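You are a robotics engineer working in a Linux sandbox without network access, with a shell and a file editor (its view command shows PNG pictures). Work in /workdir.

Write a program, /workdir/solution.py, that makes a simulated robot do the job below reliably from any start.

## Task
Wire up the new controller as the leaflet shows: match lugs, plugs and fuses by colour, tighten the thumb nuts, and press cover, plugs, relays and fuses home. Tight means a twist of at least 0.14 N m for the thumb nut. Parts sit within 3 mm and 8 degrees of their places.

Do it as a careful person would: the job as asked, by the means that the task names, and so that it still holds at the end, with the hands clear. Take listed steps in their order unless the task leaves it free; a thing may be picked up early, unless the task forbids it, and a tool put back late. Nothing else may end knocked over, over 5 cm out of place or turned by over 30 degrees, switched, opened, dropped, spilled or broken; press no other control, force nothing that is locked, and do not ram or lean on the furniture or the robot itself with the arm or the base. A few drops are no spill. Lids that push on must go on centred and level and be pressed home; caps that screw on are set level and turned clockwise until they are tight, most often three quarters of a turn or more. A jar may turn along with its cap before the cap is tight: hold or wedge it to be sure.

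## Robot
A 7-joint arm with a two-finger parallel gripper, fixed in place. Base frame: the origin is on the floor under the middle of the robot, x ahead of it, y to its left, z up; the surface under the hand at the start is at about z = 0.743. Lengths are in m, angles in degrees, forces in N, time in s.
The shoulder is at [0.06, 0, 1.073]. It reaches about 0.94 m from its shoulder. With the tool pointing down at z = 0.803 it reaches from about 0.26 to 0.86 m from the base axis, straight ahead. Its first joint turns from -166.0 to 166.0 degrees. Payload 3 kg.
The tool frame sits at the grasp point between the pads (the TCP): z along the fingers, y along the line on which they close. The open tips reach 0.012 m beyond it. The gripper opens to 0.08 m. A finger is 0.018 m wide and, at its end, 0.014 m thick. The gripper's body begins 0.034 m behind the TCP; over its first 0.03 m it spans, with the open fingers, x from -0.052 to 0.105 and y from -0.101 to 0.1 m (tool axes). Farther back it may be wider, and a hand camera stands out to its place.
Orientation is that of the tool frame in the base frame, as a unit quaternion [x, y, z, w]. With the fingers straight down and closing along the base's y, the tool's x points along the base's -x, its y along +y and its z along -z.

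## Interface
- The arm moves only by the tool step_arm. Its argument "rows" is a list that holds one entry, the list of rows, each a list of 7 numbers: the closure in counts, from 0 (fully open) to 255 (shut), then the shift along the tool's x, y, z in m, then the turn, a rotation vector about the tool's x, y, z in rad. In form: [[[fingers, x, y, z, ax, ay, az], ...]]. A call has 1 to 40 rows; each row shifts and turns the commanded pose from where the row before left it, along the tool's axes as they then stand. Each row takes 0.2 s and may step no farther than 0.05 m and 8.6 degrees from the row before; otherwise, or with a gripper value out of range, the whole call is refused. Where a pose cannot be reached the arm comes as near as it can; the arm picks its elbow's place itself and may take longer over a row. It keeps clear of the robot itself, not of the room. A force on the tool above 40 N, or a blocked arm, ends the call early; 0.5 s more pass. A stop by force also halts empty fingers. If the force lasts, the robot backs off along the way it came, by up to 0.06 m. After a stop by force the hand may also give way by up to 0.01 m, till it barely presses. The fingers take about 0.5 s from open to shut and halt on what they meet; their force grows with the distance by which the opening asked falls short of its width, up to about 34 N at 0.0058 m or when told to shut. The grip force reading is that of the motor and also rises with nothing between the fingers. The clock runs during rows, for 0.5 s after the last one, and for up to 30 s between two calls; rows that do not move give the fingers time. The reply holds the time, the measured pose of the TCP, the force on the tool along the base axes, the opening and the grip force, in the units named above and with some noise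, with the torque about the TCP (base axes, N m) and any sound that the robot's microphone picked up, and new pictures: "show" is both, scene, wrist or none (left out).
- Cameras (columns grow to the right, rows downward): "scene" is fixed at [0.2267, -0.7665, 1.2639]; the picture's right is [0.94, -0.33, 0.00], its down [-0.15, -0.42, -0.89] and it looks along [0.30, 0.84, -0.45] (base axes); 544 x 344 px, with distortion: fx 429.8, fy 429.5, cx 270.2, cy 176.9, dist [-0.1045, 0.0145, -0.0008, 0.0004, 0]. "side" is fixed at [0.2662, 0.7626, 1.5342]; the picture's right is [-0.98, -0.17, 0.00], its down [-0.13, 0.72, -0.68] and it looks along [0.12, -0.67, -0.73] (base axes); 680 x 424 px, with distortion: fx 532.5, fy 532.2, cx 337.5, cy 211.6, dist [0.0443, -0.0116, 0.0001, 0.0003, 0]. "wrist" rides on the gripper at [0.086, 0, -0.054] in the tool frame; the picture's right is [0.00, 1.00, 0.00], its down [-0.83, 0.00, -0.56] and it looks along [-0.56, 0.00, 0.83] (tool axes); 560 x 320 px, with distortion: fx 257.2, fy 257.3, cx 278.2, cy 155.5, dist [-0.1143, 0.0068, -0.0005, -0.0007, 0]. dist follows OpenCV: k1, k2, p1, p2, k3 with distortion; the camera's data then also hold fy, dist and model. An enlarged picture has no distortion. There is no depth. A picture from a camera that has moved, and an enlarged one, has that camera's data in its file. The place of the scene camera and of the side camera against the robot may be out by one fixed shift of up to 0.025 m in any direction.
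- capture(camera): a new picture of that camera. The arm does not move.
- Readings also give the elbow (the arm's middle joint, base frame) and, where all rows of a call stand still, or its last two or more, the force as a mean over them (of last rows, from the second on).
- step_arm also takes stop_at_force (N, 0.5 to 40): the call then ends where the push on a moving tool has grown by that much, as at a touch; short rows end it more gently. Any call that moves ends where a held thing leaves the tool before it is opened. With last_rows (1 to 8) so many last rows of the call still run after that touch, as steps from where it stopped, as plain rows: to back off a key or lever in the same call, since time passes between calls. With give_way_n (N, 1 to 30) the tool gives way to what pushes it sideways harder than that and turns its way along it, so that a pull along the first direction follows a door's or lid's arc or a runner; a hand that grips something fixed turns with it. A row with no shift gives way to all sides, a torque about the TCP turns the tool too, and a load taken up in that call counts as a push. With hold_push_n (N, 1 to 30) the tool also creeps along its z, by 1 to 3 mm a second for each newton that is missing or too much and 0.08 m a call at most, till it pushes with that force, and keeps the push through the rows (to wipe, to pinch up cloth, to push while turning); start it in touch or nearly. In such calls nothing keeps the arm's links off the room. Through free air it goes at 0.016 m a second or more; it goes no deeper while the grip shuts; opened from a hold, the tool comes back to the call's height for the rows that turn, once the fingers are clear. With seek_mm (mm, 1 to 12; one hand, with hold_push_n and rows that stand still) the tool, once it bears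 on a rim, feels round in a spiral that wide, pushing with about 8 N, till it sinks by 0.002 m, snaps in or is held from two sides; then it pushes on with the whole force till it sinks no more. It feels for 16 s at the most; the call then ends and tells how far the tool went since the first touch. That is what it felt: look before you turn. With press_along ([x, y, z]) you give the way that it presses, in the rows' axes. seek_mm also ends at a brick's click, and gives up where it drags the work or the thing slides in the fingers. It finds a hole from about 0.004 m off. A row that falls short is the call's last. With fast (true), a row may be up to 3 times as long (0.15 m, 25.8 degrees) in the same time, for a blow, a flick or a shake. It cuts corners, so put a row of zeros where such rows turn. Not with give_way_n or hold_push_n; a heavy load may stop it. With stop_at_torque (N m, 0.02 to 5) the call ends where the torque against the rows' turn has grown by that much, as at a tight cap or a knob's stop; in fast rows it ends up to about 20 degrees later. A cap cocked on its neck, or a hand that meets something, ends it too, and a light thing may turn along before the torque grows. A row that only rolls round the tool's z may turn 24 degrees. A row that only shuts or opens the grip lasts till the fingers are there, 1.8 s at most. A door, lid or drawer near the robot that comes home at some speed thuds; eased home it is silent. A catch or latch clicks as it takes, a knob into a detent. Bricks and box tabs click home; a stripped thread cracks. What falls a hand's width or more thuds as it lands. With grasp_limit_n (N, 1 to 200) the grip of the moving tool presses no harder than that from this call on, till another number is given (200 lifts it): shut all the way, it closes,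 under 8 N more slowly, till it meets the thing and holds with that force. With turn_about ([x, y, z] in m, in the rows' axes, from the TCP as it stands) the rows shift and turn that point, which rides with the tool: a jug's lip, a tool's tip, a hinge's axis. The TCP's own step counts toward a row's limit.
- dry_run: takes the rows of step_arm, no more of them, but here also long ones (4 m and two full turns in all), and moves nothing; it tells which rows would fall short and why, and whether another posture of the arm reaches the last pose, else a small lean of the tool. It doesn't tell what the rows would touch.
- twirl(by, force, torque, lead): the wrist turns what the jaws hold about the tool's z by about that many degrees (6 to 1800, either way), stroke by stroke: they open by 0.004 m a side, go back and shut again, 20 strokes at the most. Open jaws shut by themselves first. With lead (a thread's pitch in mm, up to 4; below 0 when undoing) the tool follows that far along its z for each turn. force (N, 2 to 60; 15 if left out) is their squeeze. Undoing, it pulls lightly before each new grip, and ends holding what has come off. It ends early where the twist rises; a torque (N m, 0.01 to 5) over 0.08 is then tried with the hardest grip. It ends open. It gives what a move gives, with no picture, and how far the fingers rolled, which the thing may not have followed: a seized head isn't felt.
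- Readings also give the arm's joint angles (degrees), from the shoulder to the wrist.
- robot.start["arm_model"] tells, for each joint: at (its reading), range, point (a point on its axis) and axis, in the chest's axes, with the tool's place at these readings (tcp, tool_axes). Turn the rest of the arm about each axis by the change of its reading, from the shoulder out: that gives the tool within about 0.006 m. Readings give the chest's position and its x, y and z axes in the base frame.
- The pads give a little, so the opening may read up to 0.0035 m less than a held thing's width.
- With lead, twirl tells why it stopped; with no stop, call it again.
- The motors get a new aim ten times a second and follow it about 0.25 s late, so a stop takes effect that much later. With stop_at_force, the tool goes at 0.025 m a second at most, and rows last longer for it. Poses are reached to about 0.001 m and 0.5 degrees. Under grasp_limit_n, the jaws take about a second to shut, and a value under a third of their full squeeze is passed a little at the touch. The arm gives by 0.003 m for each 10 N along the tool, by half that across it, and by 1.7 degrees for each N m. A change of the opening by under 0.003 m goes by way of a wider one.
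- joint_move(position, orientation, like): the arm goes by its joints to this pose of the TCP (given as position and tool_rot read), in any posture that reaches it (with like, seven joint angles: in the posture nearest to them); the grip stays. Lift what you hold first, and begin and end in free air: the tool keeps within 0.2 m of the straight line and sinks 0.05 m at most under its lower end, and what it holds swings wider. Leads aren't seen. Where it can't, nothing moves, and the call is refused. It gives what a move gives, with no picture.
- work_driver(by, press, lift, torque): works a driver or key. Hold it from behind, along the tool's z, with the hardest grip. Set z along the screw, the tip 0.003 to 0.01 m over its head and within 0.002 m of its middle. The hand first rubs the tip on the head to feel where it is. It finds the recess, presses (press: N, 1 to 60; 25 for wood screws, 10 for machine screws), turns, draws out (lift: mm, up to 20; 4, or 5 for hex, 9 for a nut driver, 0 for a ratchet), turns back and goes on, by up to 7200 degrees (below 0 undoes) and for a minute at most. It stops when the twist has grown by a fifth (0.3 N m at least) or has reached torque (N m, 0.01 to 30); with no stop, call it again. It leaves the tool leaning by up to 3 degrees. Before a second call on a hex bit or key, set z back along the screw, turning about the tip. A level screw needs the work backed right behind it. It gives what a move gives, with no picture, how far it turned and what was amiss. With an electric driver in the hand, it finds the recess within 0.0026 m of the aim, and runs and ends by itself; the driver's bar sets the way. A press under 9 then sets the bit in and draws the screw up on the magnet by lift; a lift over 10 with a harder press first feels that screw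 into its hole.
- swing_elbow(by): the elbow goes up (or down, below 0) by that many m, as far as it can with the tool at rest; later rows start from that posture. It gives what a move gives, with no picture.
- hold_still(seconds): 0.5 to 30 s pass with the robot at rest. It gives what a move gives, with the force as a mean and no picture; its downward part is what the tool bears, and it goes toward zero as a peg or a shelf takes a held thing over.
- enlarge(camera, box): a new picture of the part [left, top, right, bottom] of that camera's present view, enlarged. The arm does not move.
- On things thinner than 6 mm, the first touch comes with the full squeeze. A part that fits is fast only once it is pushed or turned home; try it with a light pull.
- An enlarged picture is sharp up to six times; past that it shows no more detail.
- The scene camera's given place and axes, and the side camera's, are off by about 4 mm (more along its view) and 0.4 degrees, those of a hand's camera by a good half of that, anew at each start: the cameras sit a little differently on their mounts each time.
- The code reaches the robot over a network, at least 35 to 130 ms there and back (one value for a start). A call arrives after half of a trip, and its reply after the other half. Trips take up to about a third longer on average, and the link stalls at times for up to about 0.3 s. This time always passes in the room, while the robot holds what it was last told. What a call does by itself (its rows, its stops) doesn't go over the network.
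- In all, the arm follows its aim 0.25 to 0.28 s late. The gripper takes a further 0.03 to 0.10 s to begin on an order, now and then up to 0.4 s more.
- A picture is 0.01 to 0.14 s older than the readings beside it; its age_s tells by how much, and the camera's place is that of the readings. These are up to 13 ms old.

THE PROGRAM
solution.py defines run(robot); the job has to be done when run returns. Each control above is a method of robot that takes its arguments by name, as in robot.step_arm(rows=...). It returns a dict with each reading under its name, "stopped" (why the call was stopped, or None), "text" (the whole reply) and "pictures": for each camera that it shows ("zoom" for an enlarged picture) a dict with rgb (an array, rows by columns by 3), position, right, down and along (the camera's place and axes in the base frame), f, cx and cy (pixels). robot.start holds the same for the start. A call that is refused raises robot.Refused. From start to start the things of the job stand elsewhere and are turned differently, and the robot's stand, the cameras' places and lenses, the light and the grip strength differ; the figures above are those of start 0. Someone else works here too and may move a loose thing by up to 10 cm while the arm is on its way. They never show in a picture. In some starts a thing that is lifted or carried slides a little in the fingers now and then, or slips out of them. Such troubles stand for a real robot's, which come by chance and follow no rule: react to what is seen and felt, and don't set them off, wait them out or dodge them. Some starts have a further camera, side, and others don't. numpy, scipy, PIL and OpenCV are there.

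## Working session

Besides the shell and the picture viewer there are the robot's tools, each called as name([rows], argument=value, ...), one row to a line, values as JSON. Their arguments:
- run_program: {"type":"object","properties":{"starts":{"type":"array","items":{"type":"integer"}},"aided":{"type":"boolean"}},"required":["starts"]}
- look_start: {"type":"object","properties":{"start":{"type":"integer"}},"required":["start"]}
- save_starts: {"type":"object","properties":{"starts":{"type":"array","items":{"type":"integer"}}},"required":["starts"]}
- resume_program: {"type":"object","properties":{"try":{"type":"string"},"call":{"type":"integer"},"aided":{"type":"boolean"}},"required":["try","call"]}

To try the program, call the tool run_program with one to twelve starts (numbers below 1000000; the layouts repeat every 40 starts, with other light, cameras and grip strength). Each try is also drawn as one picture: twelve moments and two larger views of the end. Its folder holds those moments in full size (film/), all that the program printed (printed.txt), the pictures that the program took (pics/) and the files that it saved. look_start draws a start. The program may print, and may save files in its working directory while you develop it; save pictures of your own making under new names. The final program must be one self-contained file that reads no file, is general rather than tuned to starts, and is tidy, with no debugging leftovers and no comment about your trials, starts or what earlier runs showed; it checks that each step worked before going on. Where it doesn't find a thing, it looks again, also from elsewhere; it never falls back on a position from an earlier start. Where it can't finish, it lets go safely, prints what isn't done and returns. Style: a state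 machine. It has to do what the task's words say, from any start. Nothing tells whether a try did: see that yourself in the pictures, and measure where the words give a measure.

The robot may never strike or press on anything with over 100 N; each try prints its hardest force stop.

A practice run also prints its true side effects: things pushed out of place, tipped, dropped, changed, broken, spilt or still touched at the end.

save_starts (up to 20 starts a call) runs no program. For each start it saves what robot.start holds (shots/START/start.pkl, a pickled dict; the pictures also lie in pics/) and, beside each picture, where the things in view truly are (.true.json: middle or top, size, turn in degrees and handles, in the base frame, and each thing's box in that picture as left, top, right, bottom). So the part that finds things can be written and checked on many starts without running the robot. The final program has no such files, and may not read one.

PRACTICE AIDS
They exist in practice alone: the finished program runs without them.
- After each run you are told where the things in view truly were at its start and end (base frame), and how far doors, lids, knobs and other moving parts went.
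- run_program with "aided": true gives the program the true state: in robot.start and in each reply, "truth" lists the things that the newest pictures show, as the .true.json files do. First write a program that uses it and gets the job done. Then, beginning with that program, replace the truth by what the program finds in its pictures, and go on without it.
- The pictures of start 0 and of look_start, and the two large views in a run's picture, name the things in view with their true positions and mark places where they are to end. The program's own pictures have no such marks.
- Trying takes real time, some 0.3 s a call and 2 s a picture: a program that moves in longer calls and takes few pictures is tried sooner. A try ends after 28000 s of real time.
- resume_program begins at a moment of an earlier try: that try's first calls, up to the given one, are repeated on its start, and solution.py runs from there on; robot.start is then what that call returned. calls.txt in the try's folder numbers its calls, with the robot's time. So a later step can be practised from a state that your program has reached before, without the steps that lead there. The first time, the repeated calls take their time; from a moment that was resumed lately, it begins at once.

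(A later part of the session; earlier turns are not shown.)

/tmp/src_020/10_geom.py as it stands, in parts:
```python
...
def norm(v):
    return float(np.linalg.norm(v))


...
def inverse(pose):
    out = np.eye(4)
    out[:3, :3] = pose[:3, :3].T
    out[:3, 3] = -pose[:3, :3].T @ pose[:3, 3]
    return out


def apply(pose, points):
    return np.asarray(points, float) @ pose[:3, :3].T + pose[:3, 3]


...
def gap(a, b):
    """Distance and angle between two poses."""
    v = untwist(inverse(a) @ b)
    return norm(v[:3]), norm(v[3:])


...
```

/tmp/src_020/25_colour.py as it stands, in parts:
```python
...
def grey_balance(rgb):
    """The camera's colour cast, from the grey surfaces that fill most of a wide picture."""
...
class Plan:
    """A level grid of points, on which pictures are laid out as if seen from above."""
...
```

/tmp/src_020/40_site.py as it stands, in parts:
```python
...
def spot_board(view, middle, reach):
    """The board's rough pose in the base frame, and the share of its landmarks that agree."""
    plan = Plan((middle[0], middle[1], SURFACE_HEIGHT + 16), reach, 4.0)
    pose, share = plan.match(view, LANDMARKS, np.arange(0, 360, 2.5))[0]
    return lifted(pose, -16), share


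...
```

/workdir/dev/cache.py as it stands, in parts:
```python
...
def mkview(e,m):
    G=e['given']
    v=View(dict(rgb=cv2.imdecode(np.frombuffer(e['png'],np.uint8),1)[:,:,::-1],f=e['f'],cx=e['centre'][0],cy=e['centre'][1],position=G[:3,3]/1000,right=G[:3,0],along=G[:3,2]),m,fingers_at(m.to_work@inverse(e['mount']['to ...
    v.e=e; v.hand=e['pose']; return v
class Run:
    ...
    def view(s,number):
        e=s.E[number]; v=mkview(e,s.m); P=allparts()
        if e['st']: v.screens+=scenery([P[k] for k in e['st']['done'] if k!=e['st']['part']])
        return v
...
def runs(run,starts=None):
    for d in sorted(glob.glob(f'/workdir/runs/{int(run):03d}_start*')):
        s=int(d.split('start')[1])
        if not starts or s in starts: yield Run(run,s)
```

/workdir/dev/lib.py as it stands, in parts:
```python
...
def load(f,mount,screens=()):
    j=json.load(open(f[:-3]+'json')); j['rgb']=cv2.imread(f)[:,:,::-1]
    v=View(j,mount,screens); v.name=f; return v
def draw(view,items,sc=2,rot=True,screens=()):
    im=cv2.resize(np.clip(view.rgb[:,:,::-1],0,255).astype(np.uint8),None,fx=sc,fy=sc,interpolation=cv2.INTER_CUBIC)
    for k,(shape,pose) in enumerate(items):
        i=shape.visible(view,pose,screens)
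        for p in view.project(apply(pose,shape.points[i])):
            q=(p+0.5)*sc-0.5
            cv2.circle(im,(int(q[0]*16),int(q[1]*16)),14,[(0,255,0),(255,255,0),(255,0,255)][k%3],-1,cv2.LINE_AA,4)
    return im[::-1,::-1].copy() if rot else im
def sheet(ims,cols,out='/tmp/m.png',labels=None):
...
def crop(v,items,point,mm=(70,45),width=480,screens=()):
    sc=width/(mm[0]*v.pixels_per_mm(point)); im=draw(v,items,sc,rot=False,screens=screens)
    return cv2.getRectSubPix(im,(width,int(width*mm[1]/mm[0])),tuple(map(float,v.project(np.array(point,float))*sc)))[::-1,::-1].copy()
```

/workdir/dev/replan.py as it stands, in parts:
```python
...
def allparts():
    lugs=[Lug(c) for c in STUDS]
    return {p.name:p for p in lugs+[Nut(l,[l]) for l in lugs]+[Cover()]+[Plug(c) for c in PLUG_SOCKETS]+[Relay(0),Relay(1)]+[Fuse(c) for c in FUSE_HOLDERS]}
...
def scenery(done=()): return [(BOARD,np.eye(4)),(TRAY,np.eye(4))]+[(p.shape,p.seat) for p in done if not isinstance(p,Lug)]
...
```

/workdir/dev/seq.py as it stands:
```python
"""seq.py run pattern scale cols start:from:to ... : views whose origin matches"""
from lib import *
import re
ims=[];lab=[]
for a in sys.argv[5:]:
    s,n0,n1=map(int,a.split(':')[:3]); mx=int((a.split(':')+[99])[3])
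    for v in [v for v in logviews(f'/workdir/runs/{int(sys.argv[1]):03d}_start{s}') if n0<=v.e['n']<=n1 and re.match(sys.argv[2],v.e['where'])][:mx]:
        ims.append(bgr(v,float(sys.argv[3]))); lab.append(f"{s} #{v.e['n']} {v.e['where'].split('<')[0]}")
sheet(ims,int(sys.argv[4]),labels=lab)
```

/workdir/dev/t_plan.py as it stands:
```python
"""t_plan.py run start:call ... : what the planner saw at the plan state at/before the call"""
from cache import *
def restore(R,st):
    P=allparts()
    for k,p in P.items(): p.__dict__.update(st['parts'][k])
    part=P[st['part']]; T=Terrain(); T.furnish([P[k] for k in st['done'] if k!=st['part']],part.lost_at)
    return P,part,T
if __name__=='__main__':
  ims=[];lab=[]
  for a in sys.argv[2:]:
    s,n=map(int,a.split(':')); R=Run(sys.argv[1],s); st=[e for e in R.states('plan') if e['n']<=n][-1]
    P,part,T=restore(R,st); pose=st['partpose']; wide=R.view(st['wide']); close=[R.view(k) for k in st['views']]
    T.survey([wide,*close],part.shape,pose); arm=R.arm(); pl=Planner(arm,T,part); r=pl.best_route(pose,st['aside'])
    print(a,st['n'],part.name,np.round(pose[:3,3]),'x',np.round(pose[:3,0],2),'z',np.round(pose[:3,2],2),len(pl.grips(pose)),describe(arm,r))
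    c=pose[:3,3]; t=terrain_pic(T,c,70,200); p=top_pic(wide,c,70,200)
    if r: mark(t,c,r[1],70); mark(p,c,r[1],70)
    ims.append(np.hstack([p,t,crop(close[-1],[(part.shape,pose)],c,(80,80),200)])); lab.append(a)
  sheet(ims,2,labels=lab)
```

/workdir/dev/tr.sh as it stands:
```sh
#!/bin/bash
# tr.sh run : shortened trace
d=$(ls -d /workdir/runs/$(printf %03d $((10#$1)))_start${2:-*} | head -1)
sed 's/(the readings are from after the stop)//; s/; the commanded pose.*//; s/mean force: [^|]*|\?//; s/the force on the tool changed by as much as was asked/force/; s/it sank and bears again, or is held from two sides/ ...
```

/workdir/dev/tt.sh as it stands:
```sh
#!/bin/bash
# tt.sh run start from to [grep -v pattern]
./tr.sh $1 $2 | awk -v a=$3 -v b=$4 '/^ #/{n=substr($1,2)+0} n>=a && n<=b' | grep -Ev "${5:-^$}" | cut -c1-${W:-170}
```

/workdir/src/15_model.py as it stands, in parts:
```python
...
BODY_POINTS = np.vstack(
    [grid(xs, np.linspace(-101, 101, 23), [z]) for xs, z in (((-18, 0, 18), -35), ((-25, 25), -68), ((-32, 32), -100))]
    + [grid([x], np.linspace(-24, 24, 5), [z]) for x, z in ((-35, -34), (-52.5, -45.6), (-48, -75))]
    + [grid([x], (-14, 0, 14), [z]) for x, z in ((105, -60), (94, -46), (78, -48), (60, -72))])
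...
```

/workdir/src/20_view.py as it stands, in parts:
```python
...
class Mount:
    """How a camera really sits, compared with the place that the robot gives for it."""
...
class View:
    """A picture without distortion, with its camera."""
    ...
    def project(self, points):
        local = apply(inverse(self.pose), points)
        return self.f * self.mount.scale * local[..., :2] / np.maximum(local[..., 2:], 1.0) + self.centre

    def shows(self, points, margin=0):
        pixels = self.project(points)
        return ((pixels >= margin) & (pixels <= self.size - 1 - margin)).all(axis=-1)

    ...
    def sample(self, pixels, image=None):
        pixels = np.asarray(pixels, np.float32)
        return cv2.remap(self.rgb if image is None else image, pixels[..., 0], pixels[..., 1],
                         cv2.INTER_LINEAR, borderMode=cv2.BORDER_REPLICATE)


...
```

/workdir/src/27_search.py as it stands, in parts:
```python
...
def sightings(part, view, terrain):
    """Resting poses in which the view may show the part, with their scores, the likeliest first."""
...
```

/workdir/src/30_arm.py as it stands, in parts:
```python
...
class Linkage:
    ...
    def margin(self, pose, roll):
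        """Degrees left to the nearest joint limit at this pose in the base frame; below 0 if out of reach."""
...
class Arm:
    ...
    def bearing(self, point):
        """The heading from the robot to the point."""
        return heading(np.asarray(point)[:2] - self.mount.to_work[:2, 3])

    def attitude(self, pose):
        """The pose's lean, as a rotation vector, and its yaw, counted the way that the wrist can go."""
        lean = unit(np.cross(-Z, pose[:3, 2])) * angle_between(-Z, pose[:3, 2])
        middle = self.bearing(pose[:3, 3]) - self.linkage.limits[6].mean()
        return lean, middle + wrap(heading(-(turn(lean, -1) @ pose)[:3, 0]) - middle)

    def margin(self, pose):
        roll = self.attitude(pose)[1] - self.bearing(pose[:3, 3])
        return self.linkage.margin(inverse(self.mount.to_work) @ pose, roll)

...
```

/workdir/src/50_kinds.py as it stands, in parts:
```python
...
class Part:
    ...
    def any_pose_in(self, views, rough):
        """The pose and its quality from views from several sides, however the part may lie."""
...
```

View /tmp/m.png

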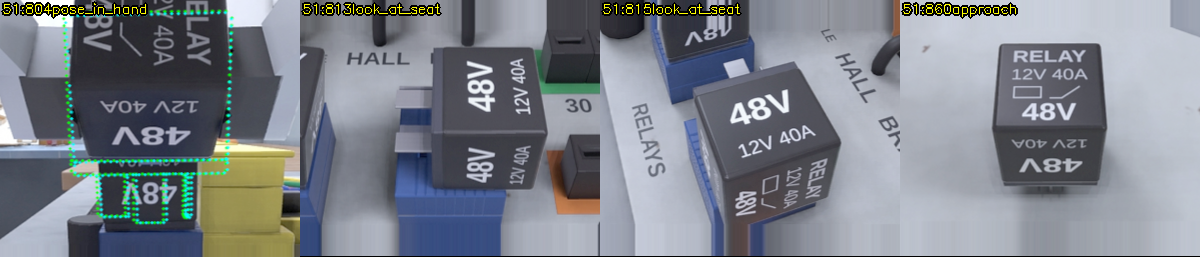

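```bash
cd /workdir/dev && cat t_lugs40.py; python - <<'E'
import json,glob
for s in (6,11):
  for f in sorted(glob.glob(f'/workdir/shots/{s}/pics/*.true.json')):
    j=json.load(open(f))
    L=j if isinstance(j,list) else j.get('things',j)
    print(s,f.split('/')[-1],[(t['name'],t['centre'],t.get('tilt')) for t in L if 'fuse' in t['name']])
E
```

```text
from lib import *
ims=[];lab=[]
for s in range(40):
    st=pickle.load(open(f'/workdir/shots/{s}/start.pkl','rb')); best=None
    for n in ('side','scene'):
        if n in st['pictures']:
            v=View(st['pictures'][n],Mount()); v.mount.cast=grey_balance(v.rgb); p,sh=spot_board(v,(0,0),1000)
            if best is None and sh>0.6: best=(v,p)
    v,p=best; v.mount.to_work=inverse(p)
    w=View(st['pictures']['wrist'],v.mount)
    c=(170,130,3)
    P=Plan(c,150,300/186)
    if w.shows(P.points).mean()>0.85 and w.project(np.array(c,float))[1]<200: v=w
    ims.append((v.sample(v.project(P.points))*v.shows(P.points)[...,None])[:186,:186,::-1].astype(np.uint8).transpose(1,0,2)[::-1,::-1].copy()); lab.append(s)
sheet(ims,8,labels=lab)
6 000_scene.true.json []
6 000_side.true.json []
6 000_wrist.true.json []
11 000_scene.true.json []
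11 000_side.true.json []
11 000_wrist.true.json []
```

```bash
cd /workdir/dev && cat > t_fuse40.py <<'E'
from lib import *
ims=[];lab=[]
for s in range(40):
    st=pickle.load(open(f'/workdir/shots/{s}/start.pkl','rb')); best=None
    for n in ('side','scene'):
        if n in st['pictures']:
            v=View(st['pictures'][n],Mount()); v.mount.cast=grey_balance(v.rgb); p,sh=spot_board(v,(0,0),1000)
            if best is None and sh>0.6: best=(v,p)
    v,p=best; v.mount.to_work=inverse(p)
    w=View(st['pictures']['wrist'],v.mount)
    c=(-5,190,3)
    P=Plan(c,105,210/170)
    if w.shows(P.points).mean()>0.85 and w.project(np.array(c,float))[1]<200: v=w
    ims.append((v.sample(v.project(P.points))*v.shows(P.points)[...,None])[:170,:170,::-1].astype(np.uint8).transpose(1,0,2)[::-1,::-1].copy()); lab.append(s)
sheet(ims,8,labels=lab)
E
python t_fuse40.py
```

```text
(no output)
```

View /tmp/m.png

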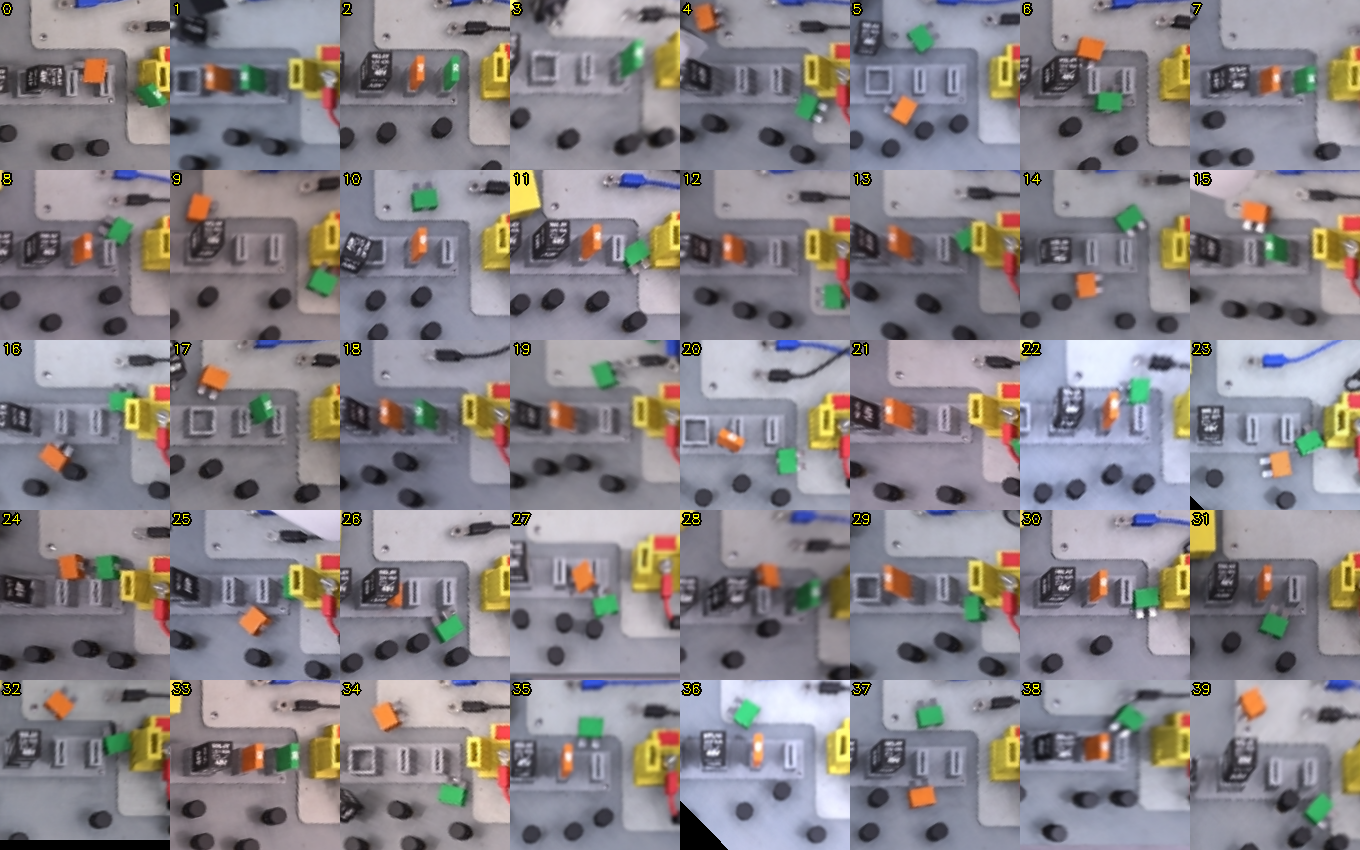

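```bash
cd /workdir/dev && W=120 ./tt.sh 21 46 608 660 'travel<|let_go|look<|view . views|^==' | head -14; echo; W=120 ./tt.sh 21 47 10 60 'travel<|let_go|look<|views_from|^==' | head -16; echo;  W=120 ./tt.sh 21 40 545 639 'travel<|let_go|look<|views_from|^==|identify<' | head -24; cat > t_sight.py <<'E'
"""t_sight.py run start:call ... : sightings in that wide view"""
from t_plan import *
ims=[];lab=[]
for a in sys.argv[2:]:
    s,n=map(int,a.split(':')); R=Run(sys.argv[1],s); v=[v for v in [R.view(k) for k,e in R.E.items() if e['where'].startswith('look_around') and e['n']<=n][-1:]][0]
    P,part,T=restore(R,v.e['st']); S=sightings(part,v,T)[:5]
    print(a,part.name,[(np.round(p[:2,3]).tolist(),round(q,2)) for p,q in S])
    ims.append(draw(v,[(part.blob,p) for p,q in S],0.75)); lab.append(a)
sheet(ims,3,labels=lab)
E
```

```text
 #608 t1024 pick_up p[251.3 -225. 13.7] y90 l0 d[0.1 -0.6 -0.5] F[-0.1 -0.3 -0.5] w19.3/27 
 #609 t1025 pick_up p[250.9 -225.1 43.8] y90 l0 d[-0.3 -0.8 -0.4] F[-0.6 -0.5 0.2] w19.5/27 
 #611 view 110 pose_in_hand<carry at [80. -224. 37.]
 fit pose_in_hand q0.88 at[82.3 -223.9 37.1] moved[0.3 -0.2 0.2 0.5 0.8 0.2]
 fit pose_in_hand q0.86 at[82.4 -223.9 37.1] moved[-0.6 -0.2 0.1 0.5 0.7 0.2]
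 #612 t1031 settle<install p[81.8 -224. 22.3] y-0 l1 d[-0. -0.3 0.1] F[0.4 -0.4 0.4] w19.5/27 
 #613 t1035 seek<install p[68.9 -223.6 22.6] y0 l3 d[0. 0. 0.] F[2. 0.8 0.7] w19.5/27 went: [-0.0046, -0.0044, 0.0004] |
 #617 view 111 look_at_seat<looks_home at [67. -224. 15.]
 fit look_at_seat q0.92 at[68.8 -223.8 15.4] moved[0.1 0.2 0. 0.1 0.1 -0.1]
 #619 view 112 look_around<search at [0. 290. 5.]
 #621 view 113 look_around<search at [0. 290. 5.]
 #623 view 114 look_around<search at [-30. -260. 5.]
 #625 view 115 views_from_around<identify at [-8. -494. 22.]
 #627 view 116 views_from_around<identify at [-8. -494. 22.]

 #10 view 4 locate_board<find_board at [5 -200 20]
 #12 view 5 locate_board<find_board at [12 95 20]
 #14 view 6 look_around<search at [150. 150. 5.]
 #15 view 7 identify<identify at [352. -85. 6.]
 fit identify q0.00 at[351.7 -84.8 5.5] x[0.95 -0.31 0. ] z[0. 0. 1.]
 #16 view 8 identify<identify at [104. 46. 6.]
 fit identify q0.39 at[104.4 45.7 5.6] x[0.99 -0.13 0.06] z[-0.07 -0.04 1. ]
 fit any_pose_in q0.30 at[106. 46.7 11.5] x[-0.66 0.46 0.59] z[-0.04 -0.81 0.59]
 #22 view 11 identify<identify at [131. 373. 2.]
 fit identify q0.20 at[131.4 373.8 2.6] x[1. -0.04 0. ] z[-0.01 -0.08 1. ]
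 #23 view 12 identify<identify at [26. 143. 2.]
 fit identify q0.19 at[26.3 141.5 2.5] x[-1. -0.03 0. ] z[0. -0. 1.]
 #25 view 13 look_around<search at [260. 130. 5.]
 #26 view 14 identify<identify at [464. 375. 2.]
 fit identify q0.11 at[465.7 375.5 2.6] x[0.95 0.3 -0.01] z[0.01 0.01 1. ]
 #27 view 15 identify<identify at [230. -94. 6.]

 #545 t933 roll_to<run_down p[-0. 42.1 44. ] y-86 l0 d[-0.1 0.2 0.2] F[0.1 0.8 -0.4] w20.2/6 
 #546 t934 run_down<install p[-0. 42. 44.] y-86 l0 d[-0.1 0.1 0.2] F[0.5 0.1 0.3] w27.0/0 
 #547 t937 roll_to<run_down p[-0.2 42.2 44.2] y199 l0 d[-0.3 0.3 0.4] F[-0.5 0.3 0.5] w27.0/0 
 #548 t938 run_down<install p[-0. 42.2 44.2] y199 l0 d[-0.1 0.3 0.4] F[0.2 -0.1 -0.5] w20.3/5 
 #549 t939 roll_to<run_down p[-0. 42.2 43.9] y178 l0 d[0. 0. 0.] F[1.5 0.7 0.2] w20.3/4 stop 3: the torque grew by the a
 #550 t940 run_down<install p[-0.1 42.2 43.9] y178 l0 d[-0.1 -0. 0. ] F[-0.6 0.8 -0.8] w26.9/0 
 #551 t942 roll_to<tighten p[0.1 41.7 44.3] y73 l0 d[0.1 -0.5 0.4] F[0.5 0.3 -0.2] w26.9/0 
 #552 t942 settle<tighten p[0.1 41.8 44.3] y73 l0 d[0.1 -0.2 0.5] F[-0.7 -0.4 0.1] w26.9/0 
 #553 t943 tighten<install p[-0.1 41.9 44.3] y73 l0 d[-0.1 -0.1 0.5] F[-0.3 0.7 0.5] w19.6/24 
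 #554 t947 tighten<install p[-0.4 41.8 44.2] y45 l0 d[0. 0. 0.] F[-0.1 0.1 -0.4] w19.6/24 stop 11: the torque grew by th
 #555 t948 tighten<install p[-0.3 41.7 44.3] y43 l0 d[0. 0. 0.] F[-0.5 -0. 0.4] w19.6/24 stop 3: the torque grew by the 
 #556 t950 tighten<install p[-0.3 41.7 44.3] y44 l0 d[0. 0. 0.] F[-0. 0.5 -0.1] w27.8/0 
 #557 t951 tighten<install p[-0.6 41.8 64.2] y44 l0 d[-0.3 0.1 -0.1] F[-0.1 0.4 -0.3] w27.8/0 
 #559 view 97 view_of_stud<turned at [20. 42. 22.]
 fit turned q0.79 at[26.5 43.5 18. ] moved[-0.4 -0.4 -0.2 0.1 0.4 -1. ]
 #561 view 98 look_at_seat<looks_home at [0. 42. 29.]
 fit look_at_seat q0.74 at[0.1 42. 19.3] moved[0.1 0. 0.2 0. 0.1 -0.1]
 #563 view 99 view_of_stud<look_at_seat at [20. 84. 22.]
 fit pose_near_stud q0.78 at[26.9 85.7 20.1] x[-0.99 -0.07 0.11] z[0.12 -0.1 0.99]
 #565 view 100 look_around<search at [-30. 200. 5.]
 fit identify q0.59 at[-93.5 42.1 -3.2] x[-0.93 -0.38 0. ] z[0. 0. 1.]
 fit identify q0.38 at[150.4 201. -0.3] x[-0.4 0.92 0. ] z[-0. -0. 1.]
 fit any_pose_in q0.27 at[134.4 213.3 1.4] x[0.58 -0.06 -0.81] z[-0.15 -0.99 -0.03]
 fit identify q0.26 at[150.4 -30.3 -0. ] x[0.98 -0.19 -0. ] z[0. 0. 1.]
```

```bash
cd /workdir/dev && python t_sight.py 21 46:619 46:621 47:14 47:25 40:565 && cp /tmp/m.png /tmp/m1.png && python seq.py 21 'ident|views' 0.45 5 47:16:21 40:566:572:2 && python -c "
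from lib import *
a,b=cv2.imread('/tmp/m1.png'),cv2.imread('/tmp/m.png'); w=max(a.shape[1],b.shape[1])
cv2.imwrite('/tmp/m.png',np.vstack([np.pad(i,((0,0),(0,w-i.shape[1]),(0,0))) for i in (a,b)]))"; W=120 ./tt.sh 21 40 565 572 'let_go|look<'
```

```text
46:619 relay 1 [([0.0, 156.0], 0.36), ([-1.0, 300.0], 0.28), ([-5.0, 284.0], 0.26), ([65.0, 497.0], 0.17), ([159.0, -3.0], 0.15)]
46:621 relay 1 [([-1.0, 292.0], 0.33), ([213.0, 380.0], 0.28), ([-1.0, 187.0], 0.25), ([-3.0, 345.0], 0.21), ([-95.0, 364.0], 0.13)]
47:14 black lug [([351.0, -85.0], 0.68), ([156.0, -5.0], 0.57), ([105.0, 46.0], 0.57), ([131.0, 373.0], 0.54), ([26.0, 144.0], 0.53)]
47:25 black lug [([462.0, 374.0], 0.78), ([230.0, -94.0], 0.72), ([366.0, 188.0], 0.7), ([366.0, 118.0], 0.68), ([365.0, 77.0], 0.66)]
40:565 thumb nut on the red stud [([-94.0, 43.0], 0.78), ([-3.0, 142.0], 0.47), ([150.0, -30.0], 0.47), ([125.0, 199.0], 0.41), ([-5.0, 262.0], 0.39)]
 #565 view 100 look_around<search at [-30. 200. 5.]
 #566 view 101 identify<search at [-94. 43. -3.]
 fit identify q0.59 at[-93.5 42.1 -3.2] x[-0.93 -0.38 0. ] z[0. 0. 1.]
 #567 t960 travel<views_from_around p[-91. 118.2 166.7] y-20 l4 d[-5.4 82.4 70. ] F[0.9 -0.5 -0.5] w27.8/0 out of reach,
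 #568 t961 travel<views_from_around p[-91.2 118.8 167.1] y-20 l4 d[-5.6 83. 70.4] F[-0. 0.2 -0.1] w27.8/0 out of reach, 
 #569 t962 travel<views_from_around p[-91.2 118.8 167. ] y-20 l4 d[-1.6 65.8 70.4] F[0.8 0.4 0.2] w27.8/0 out of reach, 
 #570 t963 travel<views_from_around p[-91.2 118.8 167.1] y-20 l4 d[-1.6 65.8 70.5] F[-0.2 0.1 0. ] w27.8/0 out of reach,
 #571 t964 travel<views_from_around p[-91.2 118.8 167.1] y-20 l4 d[13.2 75.5 70.4] F[0.5 0.9 -0.5] w27.8/0 out of reach,
 #572 t965 travel<views_from_around p[-91.2 118.8 167.1] y-21 l4 d[13.3 75.5 70.4] F[0.6 -0.4 -0.2] w27.8/0 out of reach
```

View /tmp/m.png

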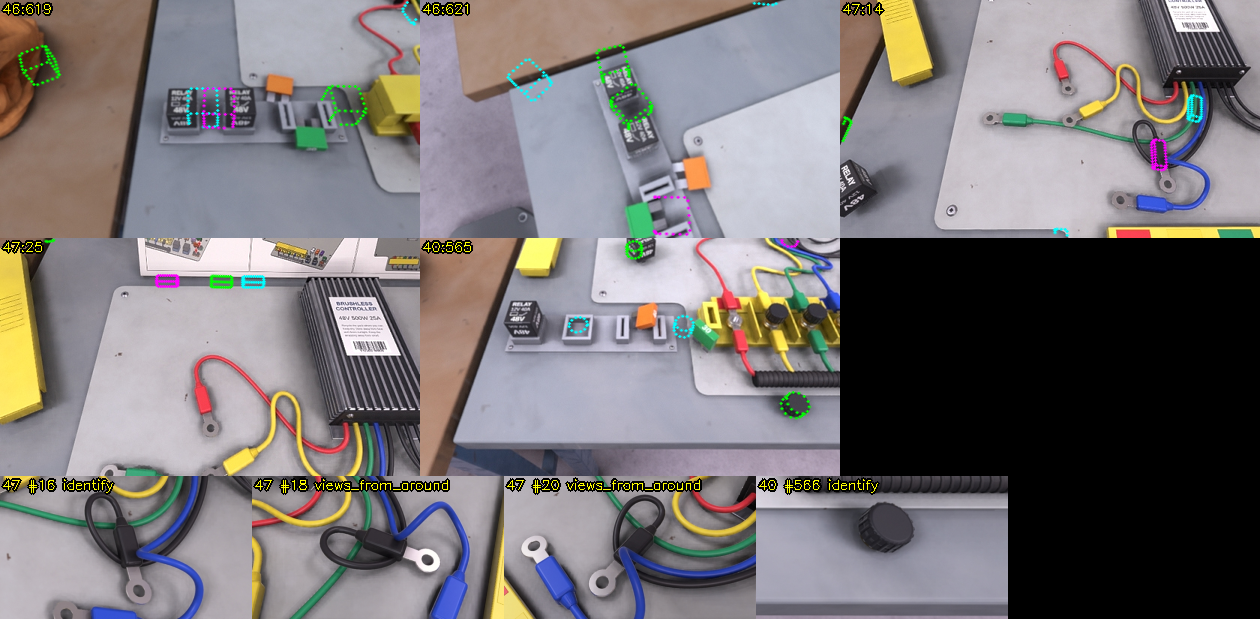

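```bash
cd /workdir/dev && grep -h "out of reach\|short" ../runs/021_start*/trace.txt ../runs/020_start*/trace.txt | sed 's/.*w[0-9.]*\/[0-9]* //' | sed 's/[0-9.-]\+/N/g' | sort | uniq -c | sort -rn | head -5 | cut -c1-300; cat > t_reach.py <<'E'
from cache import *
for R in runs(21):
    arm=R.arm(); M=[e for e in R.L if e['kind']=='move']; seen=set(); k=0
    for p,e in zip(M,M[1:]):
        if 'out of reach' in e['reply']['text'] and 'out of reach' not in p['reply']['text']:
            B=inverse(R.m.to_work); a=B@e['aim']; b=B@e['pose']; key=tuple(np.round(a[:3,3]/30))
            if key in seen: continue
            seen.add(key); k+=1
            if k<4: print(R.start,e['n'],'aim r,z',round(norm(a[:2,3])),round(a[2,3]),'roll',round(arm.attitude(e['aim'])[1]-arm.bearing(e['aim'][:3,3])),'m',round(arm.margin(e['aim'])),'| at r,z',round(norm(b[:2,3])),round(b[2,3]),'roll',round(arm.attitude(e['pose'])[1]-arm.bearing(e['pose'][:3,3])),np.round(e['reply']['joint angles']),'from',np.round(p['reply']['joint angles']))
print(arm.linkage.limits.tolist())
E
python t_reach.py
```

```text
    161 out of reach, approached as far as the arm can: row N (row N: the arm would meet the robot's body; short by N m and N degrees)
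      6 out of reach, approached as far as the arm can: row N (row N: joint N, N at its end (N is at the shoulder); short by N m and N degrees)
      2 mean force: [N, N, N] | out of reach, approached as far as the arm can: row N, N, N, N, N, N, N (row N: joint N, N at its end (N is at the shoulder); short by N m and N degrees)
      1 cover: the arm fell short of its goal
40 419 aim r,z 302 839 roll -58 m 10 | at r,z 330 906 roll -52 [ -7. -50.  63. 174.  56.  49.  23.] from [  1. -48.  53. 162.  42.  57.  18.]
40 582 aim r,z 280 979 roll 0 m 11 | at r,z 301 979 roll -21 [-104.   85.  124.  174.  -58.   87.   71.] from [-98.  40. 143. 164. -32.  52.  73.]
40 599 aim r,z 280 979 roll -4 m 11 | at r,z 303 975 roll 23 [-161.   83.  123.  174.  -57.   83.   14.] from [-159.   86.  114.  164.  -66.   90.    6.]
[[-164.0, 164.0], [-99.0, 99.0], [-164.0, 164.0], [6.0, 194.0], [-164.0, 164.0], [-33.0, 179.0], [-209.0, 119.0]]
```

```bash
cd /workdir/dev && cat > t_reach2.py <<'E'
from cache import *
import itertools
rows=set()
for R in itertools.chain(runs(21,[40,41]),runs(20,[0])):
    arm=R.arm(); B=inverse(R.m.to_work)
    for e in R.L:
        if e['kind']=='move':
            b=B@e['pose']; P=apply(b,BODY_POINTS); d=np.hypot(P[:,0]-60,P[:,1]); bad="robot's body" in e['reply']['text']
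            if norm(b[:2,3])<335 or bad: rows.add((bad,round(d.min()/4)*4,round(P[:,0].min()/4)*4,round(norm(b[:2,3])/10)*10,round(b[2,3]/40)*40,round((arm.attitude(e['pose'])[1]-arm.bearing(e['pose'][:3,3]))/20)*20,round(b[1,3]/50)*50))
print('bad: dmin xmin r z roll y',[r[1:] for r in sorted(rows) if r[0]])
print('ok',[r[1:] for r in sorted(rows) if not r[0]][:24])
E
python t_reach2.py; grep -h "robot's body" ../runs/021_start40/trace.txt | awk '{print $3}' | sort | uniq -c;  python - <<'E'
import json,glob
o=[]
for s in range(40):
    L=[]
    for f in sorted(glob.glob(f'/workdir/shots/{s}/pics/*.true.json')):
        j=json.load(open(f)); L+=j if isinstance(j,list) else j.get('things',j)
    o.append(min(round(1000*((t['centre'][0]-0.06)**2+t['centre'][1]**2)**.5) for t in L if 'centre' in t))
print(o)
E
```

```text
bad: dmin xmin r z roll y [(124, 180, 290, 1000, 0, 50), (148, 168, 300, 960, -20, 100), (148, 168, 300, 1000, -20, 100), (148, 172, 300, 960, -20, 100), (148, 172, 300, 960, 20, -100), (152, 168, 300, 960, 20, -100), (152, 172, 300, 960, 20, -100), (152, 212, 310, 960, 20, 50), (160, 216, 330, 960, 0, 50), (160, 220, 320, 960, 20, 50), (160, 220, 330, 960, 0, 0), (172, 168, 330, 920, -60, 200), (176, 176, 330, 920, -60, 150), (176, 176, 330, 920, -40, 150), (176, 180, 330, 920, -60, 150)]
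ok [(120, 180, 290, 1000, 0, -50), (124, 180, 290, 1000, 0, -50), (128, 176, 290, 1000, 20, -50), (132, 172, 290, 960, 20, -100), (148, 188, 290, 1000, -20, 100), (152, 188, 290, 1000, -20, 100)]
     83 travel<look_around
     78 travel<views_from_around
[240, 310, 308, 410, 472, 359, 359, 302, 292, 340, 353, 387, 472, 323, 373, 441, 344, 408, 255, 363, 358, 352, 381, 431, 347, 343, 363, 461, 387, 301, 323, 328, 319, 406, 320, 443, 422, 440, 310, 399]
```

```bash
cd /workdir/dev && cat > t_id.py <<'E'
"""collects multi-view identification samples of a run"""
from t_plan import *
def samples(run,starts=None):
    for R in runs(run,starts):
        K=sorted(R.E); groups=[]; seen=set()
        for k in K:
            e=R.E[k]
            if e['where'].startswith('look_around'): wide=k
            if e['where'].startswith('views_from'):
                if groups and np.allclose(groups[-1][0],e['point']):
                    if gap(R.E[groups[-1][2][-1]]['pose'],e['pose'])[1]<3: groups[-1][2].pop()
                    groups[-1][2].append(k)
                else: groups.append((e['point'],wide,[k]))
        for point,wide,ks in groups:
            st=R.E[ks[0]]['st']; key=(st['part'][:9] if 'relay' not in st['part'] else 'relay',*np.round(point[:2]/15))
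            if key in seen or len(ks)<2: continue
            seen.add(key); yield R,st,point,wide,ks
if __name__=='__main__':
    import collections; c=collections.Counter(); out=[]
    for R,st,point,wide,ks in samples(sys.argv[1]):
        c[R.start,st['part'][:9]]+=1
        if c[R.start,st['part'][:9]]>4: continue
        P,part,T=restore(R,st); w=R.view(wide); S=sightings(part,w,T)
        if not S: continue
        rough=min(S,key=lambda s:norm(apply(s[0],part.blob.corners.mean(axis=0))-point))[0]
        if norm(apply(rough,part.blob.corners.mean(axis=0))-point)>15: continue
        strip=lambda e:{k:v for k,v in e.items() if k!='st'}
        out.append(dict(start=R.start,n=R.E[ks[0]]['n'],st=strip(st),rough=rough,mount=R.m.__dict__,wide=strip(R.E[wide]),views=[strip(R.E[k]) for k in ks],first=strip(R.L[0])))
    pickle.dump(out,open(f'/tmp/id_{sys.argv[1]}.pkl','wb')); print(len(out))
E
time python t_id.py 21; cat > t_id2.py <<'E'
from t_plan import *
import time
def load(run):
    for k,s in enumerate(pickle.load(open(f'/tmp/id_{run}.pkl','rb'))):
        m=Mount(); m.__dict__.update(s['mount']); P=allparts(); sc=scenery([P[n] for n in s['st']['done'] if n!=s['st']['part']])
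        def get(s=s,m=m,sc=sc):
            vs=[mkview(e,m) for e in s['views']]
            for v in vs: v.screens+=sc
            return vs
        yield k,s,P[s['st']['part']],get
if __name__=='__main__':
  ims=[];lab=[]
  for k,s,part,get in load(sys.argv[1]):
    if sys.argv[2] not in part.name or (len(sys.argv)>3 and str(k) not in sys.argv[3:]): continue
    vs=get(); t=time.time(); p,q=part.any_pose_in(vs[:2],s['rough'])
    ims.append(crop(vs[0],[(part.shape,p)] if q else [],s['rough'][:3,3],(75,60),150)); lab.append(f"{k} s{s['start']} {part.name[:3]} {q:.2f}")
  sheet(ims,9,labels=lab)
E
time python t_id2.py 21 ''
```

```text
89
real	0m26.713s
user	0m26.503s
sys	0m0.409s

real	0m44.057s
user	1m13.025s
sys	0m0.787s
```

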